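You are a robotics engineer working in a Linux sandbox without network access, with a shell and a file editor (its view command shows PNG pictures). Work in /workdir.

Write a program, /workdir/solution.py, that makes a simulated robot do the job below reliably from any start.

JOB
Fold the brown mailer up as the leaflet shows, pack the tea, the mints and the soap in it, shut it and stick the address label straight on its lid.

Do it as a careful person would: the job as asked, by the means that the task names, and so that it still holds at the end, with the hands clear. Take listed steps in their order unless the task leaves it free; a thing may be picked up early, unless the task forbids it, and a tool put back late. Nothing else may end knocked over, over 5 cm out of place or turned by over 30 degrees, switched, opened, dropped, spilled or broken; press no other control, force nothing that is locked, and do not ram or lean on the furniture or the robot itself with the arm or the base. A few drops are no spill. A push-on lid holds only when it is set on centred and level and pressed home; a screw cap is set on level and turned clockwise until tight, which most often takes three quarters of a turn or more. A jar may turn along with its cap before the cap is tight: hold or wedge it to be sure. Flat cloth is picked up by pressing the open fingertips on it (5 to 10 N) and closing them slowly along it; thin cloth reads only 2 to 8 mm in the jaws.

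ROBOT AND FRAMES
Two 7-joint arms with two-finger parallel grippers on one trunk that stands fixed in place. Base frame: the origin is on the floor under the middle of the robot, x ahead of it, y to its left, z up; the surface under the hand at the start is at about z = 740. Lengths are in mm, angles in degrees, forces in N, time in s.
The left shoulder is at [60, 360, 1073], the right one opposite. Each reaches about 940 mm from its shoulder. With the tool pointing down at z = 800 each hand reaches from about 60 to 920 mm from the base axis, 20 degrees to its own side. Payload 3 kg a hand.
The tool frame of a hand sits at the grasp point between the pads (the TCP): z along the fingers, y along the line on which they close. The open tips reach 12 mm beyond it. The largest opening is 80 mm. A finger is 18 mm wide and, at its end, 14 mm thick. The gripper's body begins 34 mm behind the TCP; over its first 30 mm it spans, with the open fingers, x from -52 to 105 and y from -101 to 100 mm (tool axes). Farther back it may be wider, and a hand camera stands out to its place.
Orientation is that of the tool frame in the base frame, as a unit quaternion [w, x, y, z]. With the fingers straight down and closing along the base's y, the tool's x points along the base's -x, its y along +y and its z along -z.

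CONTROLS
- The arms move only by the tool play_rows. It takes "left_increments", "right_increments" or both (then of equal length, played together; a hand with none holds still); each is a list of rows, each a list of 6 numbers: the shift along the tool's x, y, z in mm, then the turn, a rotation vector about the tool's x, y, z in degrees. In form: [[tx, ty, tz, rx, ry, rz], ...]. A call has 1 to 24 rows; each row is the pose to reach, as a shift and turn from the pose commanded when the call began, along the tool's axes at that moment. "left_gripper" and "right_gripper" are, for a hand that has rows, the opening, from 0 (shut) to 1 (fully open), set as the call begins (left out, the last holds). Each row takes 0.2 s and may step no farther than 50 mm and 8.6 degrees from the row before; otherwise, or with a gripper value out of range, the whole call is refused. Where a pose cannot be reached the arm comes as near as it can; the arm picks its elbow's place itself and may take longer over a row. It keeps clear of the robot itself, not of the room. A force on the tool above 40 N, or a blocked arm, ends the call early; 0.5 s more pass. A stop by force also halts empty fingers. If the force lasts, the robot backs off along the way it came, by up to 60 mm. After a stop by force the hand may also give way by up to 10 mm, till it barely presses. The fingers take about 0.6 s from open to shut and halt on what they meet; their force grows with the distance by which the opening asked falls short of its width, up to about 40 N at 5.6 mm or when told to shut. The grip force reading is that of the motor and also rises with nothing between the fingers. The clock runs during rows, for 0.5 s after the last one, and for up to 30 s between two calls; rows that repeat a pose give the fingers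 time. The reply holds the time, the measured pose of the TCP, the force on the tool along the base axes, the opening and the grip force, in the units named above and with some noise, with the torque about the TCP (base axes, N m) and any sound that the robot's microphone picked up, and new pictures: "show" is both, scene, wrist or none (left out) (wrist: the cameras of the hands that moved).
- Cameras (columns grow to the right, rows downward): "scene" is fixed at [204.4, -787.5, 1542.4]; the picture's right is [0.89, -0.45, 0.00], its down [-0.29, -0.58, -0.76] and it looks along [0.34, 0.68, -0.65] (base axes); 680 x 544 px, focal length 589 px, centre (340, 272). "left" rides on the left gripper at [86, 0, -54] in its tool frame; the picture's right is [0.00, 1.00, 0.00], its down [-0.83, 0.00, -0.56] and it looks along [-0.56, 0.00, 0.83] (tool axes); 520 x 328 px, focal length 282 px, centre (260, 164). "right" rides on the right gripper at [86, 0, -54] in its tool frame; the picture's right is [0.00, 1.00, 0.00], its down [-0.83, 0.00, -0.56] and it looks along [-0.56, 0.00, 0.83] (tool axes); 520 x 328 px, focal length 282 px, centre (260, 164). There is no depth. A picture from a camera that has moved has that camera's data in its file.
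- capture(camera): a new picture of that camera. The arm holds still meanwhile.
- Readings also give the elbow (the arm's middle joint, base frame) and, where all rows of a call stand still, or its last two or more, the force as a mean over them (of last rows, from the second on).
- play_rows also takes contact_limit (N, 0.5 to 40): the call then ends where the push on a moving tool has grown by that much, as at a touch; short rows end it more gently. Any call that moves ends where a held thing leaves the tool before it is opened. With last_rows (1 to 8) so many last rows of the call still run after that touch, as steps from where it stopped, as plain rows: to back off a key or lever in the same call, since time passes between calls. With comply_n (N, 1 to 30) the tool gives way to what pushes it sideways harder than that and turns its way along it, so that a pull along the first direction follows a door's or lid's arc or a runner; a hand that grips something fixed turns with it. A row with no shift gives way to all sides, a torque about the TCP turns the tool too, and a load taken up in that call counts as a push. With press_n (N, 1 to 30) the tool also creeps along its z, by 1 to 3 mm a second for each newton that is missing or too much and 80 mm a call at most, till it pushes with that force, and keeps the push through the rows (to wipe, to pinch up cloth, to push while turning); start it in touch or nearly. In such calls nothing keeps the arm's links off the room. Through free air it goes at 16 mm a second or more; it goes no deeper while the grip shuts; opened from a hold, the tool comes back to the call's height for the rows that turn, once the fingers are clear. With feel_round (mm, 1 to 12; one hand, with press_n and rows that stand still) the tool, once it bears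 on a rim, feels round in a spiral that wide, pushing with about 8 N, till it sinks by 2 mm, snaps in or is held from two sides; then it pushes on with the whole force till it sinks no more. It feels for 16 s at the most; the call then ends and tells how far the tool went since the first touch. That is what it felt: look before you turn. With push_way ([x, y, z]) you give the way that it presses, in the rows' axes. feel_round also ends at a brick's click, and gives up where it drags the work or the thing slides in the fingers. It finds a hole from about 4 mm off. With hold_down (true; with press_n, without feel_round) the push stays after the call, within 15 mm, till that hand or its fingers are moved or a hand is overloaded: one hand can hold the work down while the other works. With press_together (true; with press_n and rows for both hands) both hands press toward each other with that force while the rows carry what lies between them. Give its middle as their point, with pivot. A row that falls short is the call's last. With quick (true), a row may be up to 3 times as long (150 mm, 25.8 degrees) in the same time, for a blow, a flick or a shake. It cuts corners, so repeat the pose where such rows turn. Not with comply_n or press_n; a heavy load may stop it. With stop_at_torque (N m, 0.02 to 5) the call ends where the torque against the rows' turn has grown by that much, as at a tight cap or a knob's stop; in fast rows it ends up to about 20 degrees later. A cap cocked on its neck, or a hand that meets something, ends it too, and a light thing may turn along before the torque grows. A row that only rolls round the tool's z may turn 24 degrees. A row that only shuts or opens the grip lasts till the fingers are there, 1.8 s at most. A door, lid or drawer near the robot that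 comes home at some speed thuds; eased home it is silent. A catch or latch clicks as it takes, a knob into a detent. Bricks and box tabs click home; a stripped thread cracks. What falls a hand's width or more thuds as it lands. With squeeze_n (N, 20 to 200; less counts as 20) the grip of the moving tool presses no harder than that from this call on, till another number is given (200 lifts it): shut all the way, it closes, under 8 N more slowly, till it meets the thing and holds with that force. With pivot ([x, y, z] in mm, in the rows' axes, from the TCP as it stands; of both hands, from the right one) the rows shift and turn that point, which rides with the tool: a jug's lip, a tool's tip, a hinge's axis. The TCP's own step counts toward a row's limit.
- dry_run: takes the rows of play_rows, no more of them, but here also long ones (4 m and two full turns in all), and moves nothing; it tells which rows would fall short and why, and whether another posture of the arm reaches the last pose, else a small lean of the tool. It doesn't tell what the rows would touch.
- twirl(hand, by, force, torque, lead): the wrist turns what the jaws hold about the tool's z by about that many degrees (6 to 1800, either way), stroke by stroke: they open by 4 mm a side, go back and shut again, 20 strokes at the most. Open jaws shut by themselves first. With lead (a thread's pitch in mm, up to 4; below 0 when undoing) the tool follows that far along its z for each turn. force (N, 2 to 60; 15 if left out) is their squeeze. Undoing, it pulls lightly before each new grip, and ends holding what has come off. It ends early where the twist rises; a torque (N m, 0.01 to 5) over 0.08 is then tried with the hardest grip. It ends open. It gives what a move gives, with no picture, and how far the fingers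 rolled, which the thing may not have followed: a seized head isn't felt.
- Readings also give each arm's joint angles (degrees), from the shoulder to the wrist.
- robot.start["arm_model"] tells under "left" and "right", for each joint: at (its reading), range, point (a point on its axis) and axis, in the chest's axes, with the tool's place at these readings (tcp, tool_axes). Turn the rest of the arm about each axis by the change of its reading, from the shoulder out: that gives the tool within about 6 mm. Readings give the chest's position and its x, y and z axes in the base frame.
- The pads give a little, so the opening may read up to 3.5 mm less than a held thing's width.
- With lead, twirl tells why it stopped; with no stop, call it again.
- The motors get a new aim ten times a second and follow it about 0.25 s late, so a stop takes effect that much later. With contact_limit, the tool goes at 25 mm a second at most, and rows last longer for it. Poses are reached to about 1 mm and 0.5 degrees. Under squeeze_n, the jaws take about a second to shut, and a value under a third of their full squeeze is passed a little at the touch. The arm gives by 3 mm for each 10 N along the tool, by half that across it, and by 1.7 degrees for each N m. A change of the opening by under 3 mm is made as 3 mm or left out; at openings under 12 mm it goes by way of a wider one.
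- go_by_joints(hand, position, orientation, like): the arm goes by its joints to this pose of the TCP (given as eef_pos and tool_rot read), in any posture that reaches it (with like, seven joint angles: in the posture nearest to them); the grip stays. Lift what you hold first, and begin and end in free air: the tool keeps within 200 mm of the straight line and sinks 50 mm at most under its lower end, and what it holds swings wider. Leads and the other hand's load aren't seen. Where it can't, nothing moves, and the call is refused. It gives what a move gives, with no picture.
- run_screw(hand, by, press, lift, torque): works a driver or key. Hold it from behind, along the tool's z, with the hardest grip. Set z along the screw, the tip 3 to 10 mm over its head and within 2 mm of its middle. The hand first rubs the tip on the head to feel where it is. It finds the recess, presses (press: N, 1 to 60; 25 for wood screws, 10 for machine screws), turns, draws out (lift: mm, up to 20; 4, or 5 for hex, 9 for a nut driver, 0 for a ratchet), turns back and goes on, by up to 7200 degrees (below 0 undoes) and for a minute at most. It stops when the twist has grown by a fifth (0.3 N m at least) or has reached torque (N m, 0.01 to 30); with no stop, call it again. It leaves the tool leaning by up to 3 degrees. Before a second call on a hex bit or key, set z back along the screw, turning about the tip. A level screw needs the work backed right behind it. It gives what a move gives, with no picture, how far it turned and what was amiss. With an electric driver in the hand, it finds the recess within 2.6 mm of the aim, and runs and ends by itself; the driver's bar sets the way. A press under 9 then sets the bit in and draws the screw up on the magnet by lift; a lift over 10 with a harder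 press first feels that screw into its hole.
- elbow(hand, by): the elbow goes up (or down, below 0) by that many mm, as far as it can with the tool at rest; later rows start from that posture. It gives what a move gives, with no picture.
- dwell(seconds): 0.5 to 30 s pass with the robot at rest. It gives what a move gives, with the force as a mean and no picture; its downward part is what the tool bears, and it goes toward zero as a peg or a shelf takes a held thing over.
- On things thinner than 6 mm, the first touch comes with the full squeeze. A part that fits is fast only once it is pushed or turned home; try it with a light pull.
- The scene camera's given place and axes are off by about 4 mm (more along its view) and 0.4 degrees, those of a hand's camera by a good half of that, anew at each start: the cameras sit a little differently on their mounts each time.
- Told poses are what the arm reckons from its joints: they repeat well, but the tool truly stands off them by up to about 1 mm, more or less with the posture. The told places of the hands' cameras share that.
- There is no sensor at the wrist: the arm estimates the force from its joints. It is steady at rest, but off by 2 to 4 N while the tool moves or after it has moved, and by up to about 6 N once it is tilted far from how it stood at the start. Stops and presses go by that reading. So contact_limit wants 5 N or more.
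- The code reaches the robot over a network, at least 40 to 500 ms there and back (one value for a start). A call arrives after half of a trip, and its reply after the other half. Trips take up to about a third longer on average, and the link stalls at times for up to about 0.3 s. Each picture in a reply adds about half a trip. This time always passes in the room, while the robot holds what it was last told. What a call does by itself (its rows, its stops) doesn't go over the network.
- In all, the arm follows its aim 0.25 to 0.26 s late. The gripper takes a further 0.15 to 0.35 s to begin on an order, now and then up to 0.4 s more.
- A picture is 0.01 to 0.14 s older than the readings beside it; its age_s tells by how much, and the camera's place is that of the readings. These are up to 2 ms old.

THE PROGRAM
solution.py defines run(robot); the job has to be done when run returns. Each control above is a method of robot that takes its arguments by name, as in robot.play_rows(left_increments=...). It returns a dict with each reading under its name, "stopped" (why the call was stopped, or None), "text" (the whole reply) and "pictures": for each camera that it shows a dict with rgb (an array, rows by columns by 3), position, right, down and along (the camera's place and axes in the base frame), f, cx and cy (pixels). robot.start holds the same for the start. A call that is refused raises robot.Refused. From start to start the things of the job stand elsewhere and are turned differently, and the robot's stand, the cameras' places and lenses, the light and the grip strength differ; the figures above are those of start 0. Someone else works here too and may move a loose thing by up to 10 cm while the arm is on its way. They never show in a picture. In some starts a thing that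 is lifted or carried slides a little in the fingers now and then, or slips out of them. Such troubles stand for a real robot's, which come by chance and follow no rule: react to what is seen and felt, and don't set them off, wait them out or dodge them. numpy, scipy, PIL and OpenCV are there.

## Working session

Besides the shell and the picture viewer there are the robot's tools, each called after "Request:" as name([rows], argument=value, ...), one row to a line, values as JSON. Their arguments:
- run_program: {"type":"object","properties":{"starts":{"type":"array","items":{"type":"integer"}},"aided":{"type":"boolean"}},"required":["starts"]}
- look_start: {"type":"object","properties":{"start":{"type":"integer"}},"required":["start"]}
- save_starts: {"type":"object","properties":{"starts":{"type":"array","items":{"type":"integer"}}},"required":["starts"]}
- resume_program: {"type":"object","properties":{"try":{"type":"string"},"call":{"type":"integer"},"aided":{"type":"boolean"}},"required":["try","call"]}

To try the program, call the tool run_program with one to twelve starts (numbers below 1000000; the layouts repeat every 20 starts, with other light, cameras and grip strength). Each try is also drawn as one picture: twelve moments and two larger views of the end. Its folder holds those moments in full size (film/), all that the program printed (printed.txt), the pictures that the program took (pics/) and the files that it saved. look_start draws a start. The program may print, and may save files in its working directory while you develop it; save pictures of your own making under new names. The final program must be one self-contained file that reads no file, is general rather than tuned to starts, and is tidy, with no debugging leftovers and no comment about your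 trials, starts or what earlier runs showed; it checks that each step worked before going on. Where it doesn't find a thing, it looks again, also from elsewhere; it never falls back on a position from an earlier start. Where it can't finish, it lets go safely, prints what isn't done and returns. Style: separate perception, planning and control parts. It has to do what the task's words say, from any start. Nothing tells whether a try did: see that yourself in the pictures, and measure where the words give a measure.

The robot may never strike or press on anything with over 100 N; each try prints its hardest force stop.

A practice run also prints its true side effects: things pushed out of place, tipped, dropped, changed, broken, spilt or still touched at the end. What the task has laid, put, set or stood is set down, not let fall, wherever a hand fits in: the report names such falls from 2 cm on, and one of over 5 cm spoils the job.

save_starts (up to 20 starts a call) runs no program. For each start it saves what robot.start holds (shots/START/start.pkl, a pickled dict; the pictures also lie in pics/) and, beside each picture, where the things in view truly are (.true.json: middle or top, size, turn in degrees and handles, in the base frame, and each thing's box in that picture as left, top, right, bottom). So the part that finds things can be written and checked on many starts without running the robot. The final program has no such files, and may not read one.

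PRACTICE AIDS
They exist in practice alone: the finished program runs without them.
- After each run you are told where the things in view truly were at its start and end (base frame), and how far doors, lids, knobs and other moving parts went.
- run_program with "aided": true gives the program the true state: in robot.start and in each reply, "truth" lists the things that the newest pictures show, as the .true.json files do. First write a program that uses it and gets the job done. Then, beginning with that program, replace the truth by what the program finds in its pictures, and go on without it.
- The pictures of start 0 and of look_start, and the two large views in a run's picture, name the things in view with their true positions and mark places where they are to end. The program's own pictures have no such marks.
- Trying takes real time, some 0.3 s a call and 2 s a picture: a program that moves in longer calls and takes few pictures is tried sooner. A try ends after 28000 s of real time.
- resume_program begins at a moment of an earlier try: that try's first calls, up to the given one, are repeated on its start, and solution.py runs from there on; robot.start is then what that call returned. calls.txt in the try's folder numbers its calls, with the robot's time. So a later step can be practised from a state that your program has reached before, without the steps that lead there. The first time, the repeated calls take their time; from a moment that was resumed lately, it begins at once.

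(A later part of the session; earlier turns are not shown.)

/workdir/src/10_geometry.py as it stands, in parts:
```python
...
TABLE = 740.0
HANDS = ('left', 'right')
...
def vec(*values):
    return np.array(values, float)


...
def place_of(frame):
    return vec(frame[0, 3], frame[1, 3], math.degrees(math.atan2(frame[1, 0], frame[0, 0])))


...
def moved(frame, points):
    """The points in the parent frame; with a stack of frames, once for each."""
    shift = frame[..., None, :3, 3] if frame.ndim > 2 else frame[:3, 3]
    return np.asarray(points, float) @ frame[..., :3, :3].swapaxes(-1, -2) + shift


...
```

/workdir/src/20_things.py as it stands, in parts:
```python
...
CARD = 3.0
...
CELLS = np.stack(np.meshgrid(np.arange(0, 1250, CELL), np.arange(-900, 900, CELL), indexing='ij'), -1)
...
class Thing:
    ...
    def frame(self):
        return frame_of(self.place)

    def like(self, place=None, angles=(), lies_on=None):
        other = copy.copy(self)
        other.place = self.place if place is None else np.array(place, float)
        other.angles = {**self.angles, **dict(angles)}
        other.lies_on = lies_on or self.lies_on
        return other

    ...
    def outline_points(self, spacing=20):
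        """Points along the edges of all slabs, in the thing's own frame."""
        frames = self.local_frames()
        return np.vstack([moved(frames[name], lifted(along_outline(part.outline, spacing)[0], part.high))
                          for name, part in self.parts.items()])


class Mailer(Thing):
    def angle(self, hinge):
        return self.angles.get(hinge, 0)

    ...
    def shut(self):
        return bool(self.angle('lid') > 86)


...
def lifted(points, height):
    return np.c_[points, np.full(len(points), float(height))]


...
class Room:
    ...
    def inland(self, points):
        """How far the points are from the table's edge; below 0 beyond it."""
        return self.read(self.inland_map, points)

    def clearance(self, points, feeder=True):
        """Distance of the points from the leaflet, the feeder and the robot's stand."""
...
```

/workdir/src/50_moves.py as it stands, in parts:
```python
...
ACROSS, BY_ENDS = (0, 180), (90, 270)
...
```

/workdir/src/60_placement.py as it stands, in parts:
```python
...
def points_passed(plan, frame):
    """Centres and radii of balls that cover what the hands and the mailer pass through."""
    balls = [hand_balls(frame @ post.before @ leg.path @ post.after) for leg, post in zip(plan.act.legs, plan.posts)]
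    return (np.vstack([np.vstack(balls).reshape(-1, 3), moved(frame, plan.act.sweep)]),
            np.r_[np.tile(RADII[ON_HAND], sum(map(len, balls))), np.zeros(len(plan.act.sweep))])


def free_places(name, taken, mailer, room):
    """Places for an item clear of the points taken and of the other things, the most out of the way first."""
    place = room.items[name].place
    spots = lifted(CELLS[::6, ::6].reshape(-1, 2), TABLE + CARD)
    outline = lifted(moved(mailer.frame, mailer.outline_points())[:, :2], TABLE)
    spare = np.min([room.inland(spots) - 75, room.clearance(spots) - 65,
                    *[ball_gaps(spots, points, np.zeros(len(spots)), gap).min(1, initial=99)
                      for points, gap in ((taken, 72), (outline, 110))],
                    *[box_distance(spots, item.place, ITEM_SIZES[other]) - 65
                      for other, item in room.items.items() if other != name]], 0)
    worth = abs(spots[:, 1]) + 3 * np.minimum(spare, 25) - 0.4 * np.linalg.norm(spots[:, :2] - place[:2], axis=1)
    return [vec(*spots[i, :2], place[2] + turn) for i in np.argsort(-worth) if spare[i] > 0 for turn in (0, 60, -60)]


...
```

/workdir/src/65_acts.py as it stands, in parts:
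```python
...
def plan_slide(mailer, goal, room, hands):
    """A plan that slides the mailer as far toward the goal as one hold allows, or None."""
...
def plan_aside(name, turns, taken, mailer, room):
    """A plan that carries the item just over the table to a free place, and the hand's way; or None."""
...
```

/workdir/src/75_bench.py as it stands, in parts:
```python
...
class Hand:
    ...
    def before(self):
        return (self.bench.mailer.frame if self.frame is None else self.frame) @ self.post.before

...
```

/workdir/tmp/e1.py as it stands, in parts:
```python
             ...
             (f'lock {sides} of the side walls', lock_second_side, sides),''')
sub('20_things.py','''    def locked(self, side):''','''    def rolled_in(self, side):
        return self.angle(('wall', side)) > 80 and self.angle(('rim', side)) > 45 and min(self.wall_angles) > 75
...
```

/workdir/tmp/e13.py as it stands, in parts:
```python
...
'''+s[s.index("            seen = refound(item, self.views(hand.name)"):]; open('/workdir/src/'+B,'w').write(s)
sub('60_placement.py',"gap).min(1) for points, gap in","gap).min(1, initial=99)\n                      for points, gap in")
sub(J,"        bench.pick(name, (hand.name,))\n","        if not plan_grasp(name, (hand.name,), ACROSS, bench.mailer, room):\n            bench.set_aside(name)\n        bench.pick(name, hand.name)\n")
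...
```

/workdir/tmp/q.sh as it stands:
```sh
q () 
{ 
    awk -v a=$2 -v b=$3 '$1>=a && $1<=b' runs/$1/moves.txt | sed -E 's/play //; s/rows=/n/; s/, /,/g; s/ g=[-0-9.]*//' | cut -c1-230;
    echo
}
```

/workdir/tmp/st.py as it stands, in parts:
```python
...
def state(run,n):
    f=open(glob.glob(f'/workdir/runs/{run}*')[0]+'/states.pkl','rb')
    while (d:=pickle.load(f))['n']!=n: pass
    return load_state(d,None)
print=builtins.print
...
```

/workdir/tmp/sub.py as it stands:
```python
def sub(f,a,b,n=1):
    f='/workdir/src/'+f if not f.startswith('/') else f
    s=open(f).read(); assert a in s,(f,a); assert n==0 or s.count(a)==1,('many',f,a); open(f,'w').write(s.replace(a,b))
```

Request:
resume_program(try="082_start55", call=168, aided=true)

```text
start 55: the program ran to its end; ended at 623 s after 130 calls; force stops 0; side effects: none; picture: runs/083_start55/film.png
truly, at the start (base frame, mm): brown mailer middle [521.0, 103.0, 741.0], turned -137.0 degrees; tea middle [514.0, 340.0, 750.0], turned -171.0 degrees; brown mailer inside top [524.0, 101.0, 743.0], turned -137.0 degrees; mints middle [410.0, 459.0, 749.0], turned 76.0 degrees; soap middle [419.0, 317.0, 750.0], turned -8.0 degrees; address label middle [482.0, -384.0, 815.0], turned -110.0 degrees; brown mailer right back ear middle [492.0, -51.0, 741.0], turned to 0.0 degrees (shut 90.0, open 0.0); brown mailer back wall middle [586.0, 35.0, 741.0], turned to -0.0 degrees (shut 90.0, open 0.0); brown mailer right lid wing middle [565.0, -113.0, 741.0], turned to 0.0 degrees (shut 90.0, open 0.0); brown mailer right outer wall middle [422.0, 10.0, 741.0], turned to 0.0 degrees (shut 90.0, open 0.0); brown mailer right wall top middle [396.0, -14.0, 741.0], turned to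 0.0 degrees (shut 90.0, open 0.0); brown mailer lid middle [649.0, -32.0, 741.0], turned to -0.0 degrees (shut 90.0, open 0.0); brown mailer right inner wall middle [370.0, -38.0, 741.0], turned to 0.0 degrees (shut 90.0, open 0.0); brown mailer right front ear middle [365.0, 84.0, 741.0], turned to -0.0 degrees (shut 90.0, open 0.0); brown mailer tuck flap middle [710.0, -97.0, 741.0], turned to -0.0 degrees (shut 90.0, open 0.0); brown mailer front wall middle [457.0, 172.0, 741.0], turned to 0.0 degrees (shut 90.0, open 0.0)
truly, at the end (base frame, mm): brown mailer middle [517.0, 102.0, 803.0], turned 90.0 degrees; tea middle [514.0, 340.0, 750.0], turned -171.0 degrees; mints middle [410.0, 459.0, 749.0], turned 76.0 degrees; soap middle [420.0, 599.0, 750.0], turned -8.0 degrees; address label middle [482.0, -384.0, 815.0], turned -110.0 degrees; label feeder middle [520.0, -398.0, 777.0], turned -110.0 degrees; brown mailer right outer wall middle [484.0, 206.0, 803.0], turned to 89.6 degrees (shut 90.0, open 0.0); brown mailer right wall top middle [452.0, 202.0, 804.0], turned to 87.6 degrees (shut 90.0, open 0.0); brown mailer front wall middle [486.0, 102.0, 864.0], turned to 91.1 degrees (shut 90.0, open 0.0); brown mailer right lid wing middle [390.0, 218.0, 742.0], turned to 0.3 degrees (shut 90.0, open 0.0)
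truly, parts that move: brown mailer right back ear turns from 90 (shut) to 0 (open) degrees: 0 at the start, 0 to 168.2 on the way, 90.5 at the end; brown mailer back wall turns from 90 (shut) to 0 (open) degrees: -0 at the start, -0 to 89.5 on the way, 89.5 at the end; brown mailer right lid wing turns from 90 (shut) to 0 (open) degrees: 0 at the start, 0 to 0.3 on the way, 0.3 at the end; brown mailer right outer wall turns from 90 (shut) to 0 (open) degrees: 0 at the start, 0 to 90.4 on the way, 89.6 at the end; brown mailer right wall top turns from 90 (shut) to 0 (open) degrees: 0 at the start, 0 to 99.2 on the way, 87.6 at the end; brown mailer lid turns from 90 (shut) to 0 (open) degrees: -0 at the start, -0 to 0.5 on the way, 0 at the end; brown mailer right inner wall turns from 90 (shut) to 0 (open) degrees: 0 at the start, 0 to 108.2 on the way, 91.7 at the end; brown mailer right front ear turns from 90 (shut) to 0 (open) degrees: -0 at the start, -0 to 167 on the way, 89.6 at the end
```

```bash
cd /workdir && ./sec 083 '.' 150 | grep -v square | head -20; ./dv 082_start43 157 stop=lock_second_side
```

```text
--- 083_start55
== raise_walls #168 t=0
 slide #168 left merit 25 [540.6 99.9 169.7] -> [560. 40. 170.]
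 #179 look [558.4 41.1 169.5] base err [ 0.4 -0.9 -0.5] yaw 0.5 
 plan 1 rlrl [558.4 41.1 169.5] merit 15
 #224 stopped in row 2 (left hand): the held thing left the tool
 #239 heard: click, click
 #248 look [560.8 37.7 169.9] back err [ 1. -2.8 0. ] yaw -0.1 
== lock_second_side #248 t=528
 slide #248 left merit 23 [560.8 37.7 169.9] -> [580. 100. 90.]
 #262 look [581.2 101.3 90.2] back err [ 1.7 -0.9 0. ] yaw 0.2 rwt=80/87.7 riw=100/91.7
 plan -1 lr [581.2 101.3 90.2] merit 19
 #277 stopped in row 2 (right hand): the held thing left the tool
 #288 heard: click, click
 #296 look [579.7 101.7 90.2] back err [ 1.2 -0.5 0. ] yaw 0.2 rwt=80/87.6 riw=100/91.7
== fold_wing #296 t=621
END #296 t=621
 brown mailer [517.0, 102.0, 803.0] 90.0 90 [742.0, 864.0]
 address label [482.0, -384.0, 815.0] -110.0 0 [814.0, 816.0]
 tea [514.0, 340.0, 750.0] -171.0 0 [740.0, 761.0]
```

Request:
resume_program(try="082_start43", call=157, aided=true)

```text
start 43: the program ran to its end; ended at 829 s after 189 calls; force stops 1, the hardest at 40 N; side effects: none; picture: runs/084_start43/film.png
truly, at the start (base frame, mm): brown mailer middle [328.0, 75.0, 741.0], turned -96.0 degrees; tea middle [454.0, 366.0, 750.0], turned 59.0 degrees; brown mailer inside top [332.0, 74.0, 743.0], turned -96.0 degrees; mints middle [534.0, 253.0, 749.0], turned -172.0 degrees; soap middle [303.0, 391.0, 750.0], turned 126.0 degrees; address label middle [615.0, -275.0, 815.0], turned -91.0 degrees; brown mailer left inner wall middle [351.0, 280.0, 741.0], turned to 0.0 degrees (shut 90.0, open 0.0); brown mailer right back ear middle [406.0, -63.0, 741.0], turned to 0.0 degrees (shut 90.0, open 0.0); brown mailer left wall top middle [347.0, 245.0, 741.0], turned to 0.0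 degrees (shut 90.0, open 0.0); brown mailer left back ear middle [435.0, 191.0, 741.0], turned to 0.0 degrees (shut 90.0, open 0.0); brown mailer right lid wing middle [501.0, -62.0, 741.0], turned to 0.0 degrees (shut 90.0, open 0.0); brown mailer right outer wall middle [313.0, -61.0, 741.0], turned to 0.0 degrees (shut 90.0, open 0.0); brown mailer right wall top middle [309.0, -96.0, 741.0], turned to 0.0 degrees (shut 90.0, open 0.0); brown mailer back wall middle [422.0, 64.0, 741.0], turned to -0.0 degrees (shut 90.0, open 0.0); brown mailer right inner wall middle [305.0, -131.0, 741.0], turned to 0.0 degrees (shut 90.0, open 0.0); brown mailer left lid wing middle [527.0, 169.0, 741.0], turned to 0.0 degrees (shut 90.0, open 0.0)
truly, at the end (base frame, mm): brown mailer middle [419.0, 138.0, 803.0], turned -110.0 degrees; tea middle [443.0, 659.0, 750.0], turned 59.0 degrees; brown mailer inside top [421.0, 138.0, 799.0], turned -110.0 degrees; mints middle [571.0, 633.0, 749.0], turned -178.0 degrees; soap middle [514.0, -449.0, 750.0], turned 126.0 degrees; address label middle [615.0, -275.0, 815.0], turned -91.0 degrees; brown mailer left inner wall middle [490.0, 333.0, 803.0], turned to -0.0 degrees (shut 90.0, open 0.0); brown mailer left front ear middle [482.0, 222.0, 838.0], turned to 89.3 degrees (shut 90.0, open 0.0); brown mailer left wall top middle [478.0, 300.0, 803.0], turned to -0.0 degrees (shut 90.0, open 0.0); brown mailer left outer wall middle [465.0, 266.0, 803.0], turned to 0.1 degrees (shut 90.0, open 0.0); brown mailer front wall middle [448.0, 128.0, 866.0], turned to 89.5 degrees (shut 90.0, open 0.0); brown mailer left back ear middle [484.0, 220.0, 769.0], turned to 91.1 degrees (shut 90.0, open 0.0); label feeder middle [655.0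, -275.0, 777.0], turned -91.0 degrees; brown mailer left lid wing middle [579.0, 204.0, 742.0], turned to 0.1 degrees (shut 90.0, open 0.0)
truly, parts that move: brown mailer left inner wall turns from 90 (shut) to 0 (open) degrees: 0 at the start, 0 to 0 on the way, -0 at the end; brown mailer right back ear turns from 90 (shut) to 0 (open) degrees: 0 at the start, 0 to 168.2 on the way, 89.5 at the end; brown mailer left wall top turns from 90 (shut) to 0 (open) degrees: 0 at the start, 0 to 0 on the way, -0 at the end; brown mailer left back ear turns from 90 (shut) to 0 (open) degrees: 0 at the start, 0 to 168.3 on the way, 91.1 at the end; brown mailer right lid wing turns from 90 (shut) to 0 (open) degrees: 0 at the start, 0 to 0.1 on the way, 0.1 at the end; brown mailer right outer wall turns from 90 (shut) to 0 (open) degrees: 0 at the start, 0 to 90.4 on the way, 89.6 at the end; brown mailer right wall top turns from 90 (shut) to 0 (open) degrees: 0 at the start, 0 to 99.4 on the way, 80 at the end; brown mailer back wall turns from 90 (shut) to 0 (open) degrees: -0 at the start, -0 to 88.7 on the way, 88.1 at the end
```

```bash
cd /workdir && ./sec 084 '.' 150 | grep -v square | head -60; grep -c END tmp/fk/*.txt | tr '\n' ' '
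```

```text
--- 084_start43
== fold_ear #157 t=0
 plan ('ear', -1, 1) rl [437.2 33.3 -51.8] merit 18
 #185 look [437.4 33.1 -51.9] base err [-0.6 0.1 -0.5] yaw 0.1 lbe=94/91.4
== fold_ear #185 t=465
 plan ('ear', 1, 1) rl [437.4 33.1 -51.9] merit 17
 #215 look [437.2 34.5 -51.6] base err [-0.8 0.5 -0.5] yaw 0.4 rbe=94/?
== fold_ear #215 t=536
 plan ('ear', -1, -1) lr [437.2 34.5 -51.6] merit 10
 #249 look [438.5 33.1 -51. ] base err [-0.5 0.1 -0.5] yaw -0.0 lfe=95/?
== raise_walls #249 t=615
 #265 look [441.3 25.2 -49.2] base err [ 0.3 0.2 -0.5] yaw -0.2 rfe=90/67.8
 slide #265 right merit 24 [441.3 25.2 -49.2] -> [ 360. 160. -110.]
 #280 look [ 360.7 157.6 -110.1] base err [-0.3 -0.4 -0.5] yaw -0.1 
 plan 1 lrlr [ 360.7 157.6 -110.1] merit 14
 #335 heard: click, click
 #344 look [ 362.7 157.9 -109.8] back err [ 1.6 -0.9 0. ] yaw 0.2 
== lock_second_side #344 t=824
END #344 t=824
 brown mailer [419.0, 138.0, 803.0] -110.0 88 [742.0, 864.0]
 inside -110.0
 address label [615.0, -275.0, 815.0] -91.0 0 [814.0, 816.0]
 tea [443.0, 659.0, 750.0] 59.0 0 [740.0, 761.0]
 mints [571.0, 633.0, 749.0] -178.0 0 [740.0, 758.0]
 soap [514.0, -449.0, 750.0] 126.0 0 [740.0, 761.0]
tmp/fk/0.txt:1 tmp/fk/1.txt:1 tmp/fk/10.txt:1 tmp/fk/11.txt:1 tmp/fk/12.txt:1 tmp/fk/13.txt:1 tmp/fk/14.txt:1 tmp/fk/15.txt:1 tmp/fk/16.txt:1 tmp/fk/17.txt:1 tmp/fk/18.txt:1 tmp/fk/19.txt:1 tmp/fk/2.txt:1 tmp/fk/3.txt:1 tmp/fk/4.txt:1 tmp/fk/5.txt:1 tmp/fk/6.txt:1 tmp/fk/7.txt:1 tmp/fk/8.txt:1 tmp/fk/9.txt:1 
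```

```bash
cd /workdir && . tmp/q.sh; q 084_start43 252 262 | cut -c1-200; ls -la tmp/fk/*.txt | awk '{print $8,$9}' | tr '\n' ' '; pgrep -f fake2 | wc -l
```

```text
252 r n3 p=[304.2,389.7,800.4] F=[2.4,1.4,1.6] w=70.0 oF=[-0.4,-1.9,1.0] q=[48,68,37,63,-30,51,-45] | 
254 r n9 p=[305.6,387.3,759.9] F=[2.5,-0.7,2.1] w=70.0 oF=[-0.4,-2.0,0.9] q=[49,73,35,61,-31,49,-46] | 
255 r n4 p=[305.4,387.2,759.6] F=[2.5,-1.3,1.7] w=47.7 oF=[-0.3,-1.9,0.9] q=[49,73,35,61,-31,49,-46] | 
256 r n24 p=[438.0,-140.8,798.8] F=[1.0,0.1,-1.3] w=47.7 oF=[0.7,-1.8,0.4] q=[-32,29,51,146,-30,22,-81] | mailer@441,25,742,-49 soap@436,-137,786,126 rfe=36.6
257 r n14 p=[516.8,-453.3,773.8] F=[1.0,0.3,1.7] w=47.7 oF=[-0.1,-1.3,1.0] q=[-64,36,45,134,-34,34,-118] | soap@514,-450,761,126 rfe=67.8
258 r n8 p=[517.5,-453.6,762.6] F=[1.7,0.9,0.6] w=47.7 oF=[0.1,-1.1,0.9] q=[-62,38,43,133,-35,34,-117] | soap@515,-450,751,126
259 r n4 p=[516.4,-453.2,762.7] F=[2.1,0.5,0.4] w=56.7 oF=[0.0,-1.0,0.7] q=[-62,38,43,134,-35,33,-117] | 
260 r n3 p=[516.6,-453.1,873.1] F=[1.4,0.6,-1.2] w=56.7 oF=[-0.8,-0.4,1.0] q=[-79,23,63,137,-18,43,-127] | 
262 go_b r n0 p=[506.6,-451.9,954.3] F=[0.5,0.8,0.7] w=56.7 oF=[-1.1,-0.2,0.4] q=[-44,0,35,136,-9,56,-110] | 

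08:58 tmp/fk/0.txt 08:58 tmp/fk/1.txt 09:04 tmp/fk/10.txt 09:04 tmp/fk/11.txt 09:06 tmp/fk/12.txt 09:06 tmp/fk/13.txt 09:07 tmp/fk/14.txt 09:07 tmp/fk/15.txt 09:08 tmp/fk/16.txt 09:08 tmp/fk/17.txt 09:08 tmp/fk/18.txt 09:09 tmp/fk/19.txt 09:00 tmp/fk/2.txt 09:00 tmp/fk/3.txt 09:00 tmp/fk/4.txt 09:01 tmp/fk/5.txt 09:02 tmp/fk/6.txt 09:02 tmp/fk/7.txt 09:03 tmp/fk/8.txt 09:04 tmp/fk/9.txt 0
```

```bash
cd /workdir/tmp && grep -h "PRINT\|GAP\|Trace" fk/*.txt | cut -c1-150 | sort | uniq -c | sort -rn | head; cat > e3.py <<'E'
from sub import sub
f='60_placement.py'
sub(f,'''def free_places(name, taken, mailer, room):
    """Places for an item clear of the points taken and of the other things, the most out of the way first."""
    place = room.items[name].place
    spots = lifted(CELLS[::6, ::6].reshape(-1, 2), TABLE + CARD)
    outline = lifted(moved(mailer.frame, mailer.outline_points())[:, :2], TABLE)
''','''def in_the_open(start, goals, obstacles, gap):
    """The goals to which the straight way keeps the gap from the obstacles, or leads away from them."""
    ways, offsets = goals[:, None] - start, obstacles - start
    shares = ((offsets * ways).sum(-1) / ((ways ** 2).sum(-1) + 1)).clip(0, 1)
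    return goals[((shares == 0) | (np.linalg.norm(offsets - shares[..., None] * ways, axis=-1) > gap)).all(1)]


def free_places(name, taken, mailer, room):
    """Places for an item clear of the points taken and of the other things, the most out of the way first."""
    place, outline = room.items[name].place, moved(mailer.frame, mailer.outline_points())
    spots = in_the_open(place[:2], CELLS[::6, ::6].reshape(-1, 2), outline[outline[:, 2] > TABLE + 20, :2], 58)
    spots, outline = lifted(spots, TABLE + CARD), lifted(outline[:, :2], TABLE)
''')
E
python e3.py; cd ..; ./dv; cat > tmp/t1.py <<'E'
from st import *
import time
for run,n in (('082_start43',369),('084',249)):
    b=state(run,n); R=b.room; m=b.mailer
    sl=plan_slide(m,vec(360,160,-110),R,HANDS)
    pts,rad=points_passed(sl,m.frame); taken=pts[pts[:,2]<TABLE+60]
    for hop in range(3):
      for T in (taken,taken[:0]):
        t=time.time(); f=plan_aside('soap',ACROSS,T,m,R); print(run,len(T),round(time.time()-t), f and (f[0].merit,f[0].posts[0].hand,(R.items['soap'].frame@f[0].posts[0].before@f[1][-1])[:3,3]))
        if f: break
      if not f or len(T): break
      B=f[0].posts[0].before; R.items['soap']=R.items['soap'].like(place_of(R.items['soap'].frame@B@f[1][-1]@np.linalg.inv(B@f[1][0])))
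E
python tmp/t1.py
```

```text
      1    GAP -4 ['follow1627', 'touch1640', 'fold_ear1954']
      1    GAP -10 ['follow1627', 'touch1640', 'fold_ear1954']
082_start43 5463 0 None
082_start43 0 0 (np.float64(17.636717611289463), 'right', array([331.5, 357.9, 759.9]))
082_start43 5463 1 (np.float64(6.540972465072815), 'left', array([327.5, 599.7, 759.9]))
084 4355 0 None
084 0 0 (np.float64(18.167223306613586), 'right', array([301.5, 357.9, 759.9]))
084 4355 6 (np.float64(5.47907042386834), 'left', array([298.5, 452.1, 759.9]))
```

```bash
cd /workdir/tmp && python - <<'E'
from sub import sub
f='60_placement.py'
sub(f,'''    spare = np.min([room.inland(spots) - 75, room.clearance(spots) - 65,
''','''    distances = np.linalg.norm(spots[:, :2] - place[:2], axis=1)
    spare = np.min([room.inland(spots) - 75, room.clearance(spots) - 65, distances - 25,
''')
sub(f,"- 0.4 * np.linalg.norm(spots[:, :2] - place[:2], axis=1)","- 0.4 * distances")
E
cd ..; for d in runs/077_* runs/082_*; do echo -n "$(basename $d | cut -c10-): "; awk '/^==/{s=$2} s=="shut_lid" && /look/ && /tf=/' $d/log.txt | sed -E 's/.*yaw [-0-9.]+ //' | tr '\n' '|'; echo; done
```

```text
40: l=90/? tf=82/?|
41: l=87/91.1 tf=88/? lwt=80/88.2 liw=100/91.1|
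42: 
44: l=90/91.0 tf=83/88.6 rwt=80/89.3|
46: l=92/91.0 tf=82/? rwt=80/93.4 lwt=80/87.3 liw=100/92.1|
49: l=90/? tf=81/?|
50: l=90/91.0 tf=84/88.6 rwt=80/88.6 lwt=80/88.4 liw=100/91.0|
52: l=90/? tf=80/?|
54: l=92/91.0 tf=90/? lwt=80/88.9|
59: l=93/? tf=83/?|
42: 
43: 
45: l=90/? tf=81/?|
47: l=101/91.0 tf=90/? lwt=80/90.6 liw=100/88.8|
48: l=90/? tf=81/?|
51: l=86/91.0 tf=89/? lwt=80/89.8 liw=100/89.5|
53: l=87/91.0 tf=88/? lwt=80/89.0 liw=100/90.4|
55: 
56: l=92/? tf=90/?|
57: l=91/91.0 tf=85/88.6 rwt=80/89.3|
58: l=90/91.0 tf=83/88.6 rwt=80/89.7 riw=100/89.6|
60: l=90/? tf=83/?|
```

```bash
cd /workdir/tmp && python - <<'E'
from sub import sub
sub('20_things.py',"return bool(self.angle('lid') > 86)","return bool(self.angle('lid') > 80 and self.angle('lid') + self.angle('tuck') > 160)")
E
cd ..; grep -h "PRINT" runs/07[0-9]_*/log.txt runs/08*/log.txt | grep -v "not done" | sed -E 's/[0-9]+/N/g' | cut -c1-110 | sort | uniq -c | sort -rn | head -30; ./dv
```

```text
      7 PRINT raise the walls: stopped in row N (right hand): the force on the tool passed its limit at N N (the readi
      6 PRINT stick the label on: the label is lost
      6 PRINT press the label on: the label does not show on the lid
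      6 PRINT fold N of the ears: it found no way there; nothing moved
      5 PRINT raise the walls: the soap cannot be moved to a free place
      5 PRINT fold N of the ears: stopped in row N (right hand): the force on the tool passed its limit at N N (the re
      3 PRINT take the label: no place found at which the arms can do the next step
      3 PRINT raise the walls: the mailer is not to be made out
      3 PRINT raise the walls: stopped in row N (left hand): the force on the tool passed its limit at N N (the readin
      3 PRINT pack the tea, mints, soap: it found no way there; nothing moved
      3 PRINT pack the mints, soap: stopped in row N (left hand): the force on the tool changed by as much as was aske
      3 PRINT pack the mints, soap: stopped (left hand): the held thing left the tool; the commanded pose is now the m
      2 PRINT stick the label on: stopped in row N (left hand): the force on the tool passed its limit at N N (the rea
      2 PRINT raise the walls: the walls do not stand
      2 PRINT pack the tea, mints, soap: the tea is not to be found
      2 PRINT pack the soap: stopped in row N (left hand): the held thing left the tool; the commanded pose is now the
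      2 PRINT lock the second side wall: stopped in row N (right hand): the force on the tool passed its limit at N N 
      2 PRINT lock the second side wall: stopped in row N (left hand): the force on the tool passed its limit at N N (
      2 PRINT fold N of the ears: the ear keeps slipping off the pad
      2 PRINT fold N of the ears: stopped in row N (left hand): the held thing left the tool; the commanded pose is no
      1 PRINT take the label: the label has stayed on its feeder
      1 PRINT take the label: stopped in row N (left hand): the force on the tool passed its limit at N N (the reading
      1 PRINT set the box upright: stopped in row N (left hand): the held thing left the tool; the commanded pose is n
      1 PRINT raise the walls: the walls have not come up
      1 PRINT raise the walls: the walls are not to be made out
      1 PRINT raise the walls: stopped (left hand): the held thing left the tool; the commanded pose is now the measur
      1 PRINT raise the walls: no clear way for the left arm
      1 PRINT raise the walls: left hand out of reach, approached as far as the arm can: row N (row N: the arm is stre
      1 PRINT pack the tea, mints, soap: stopped in row N (left hand): the held thing left the tool; the commanded pos
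      1 PRINT pack the tea, mints, soap: it has slipped out of the jaws
```

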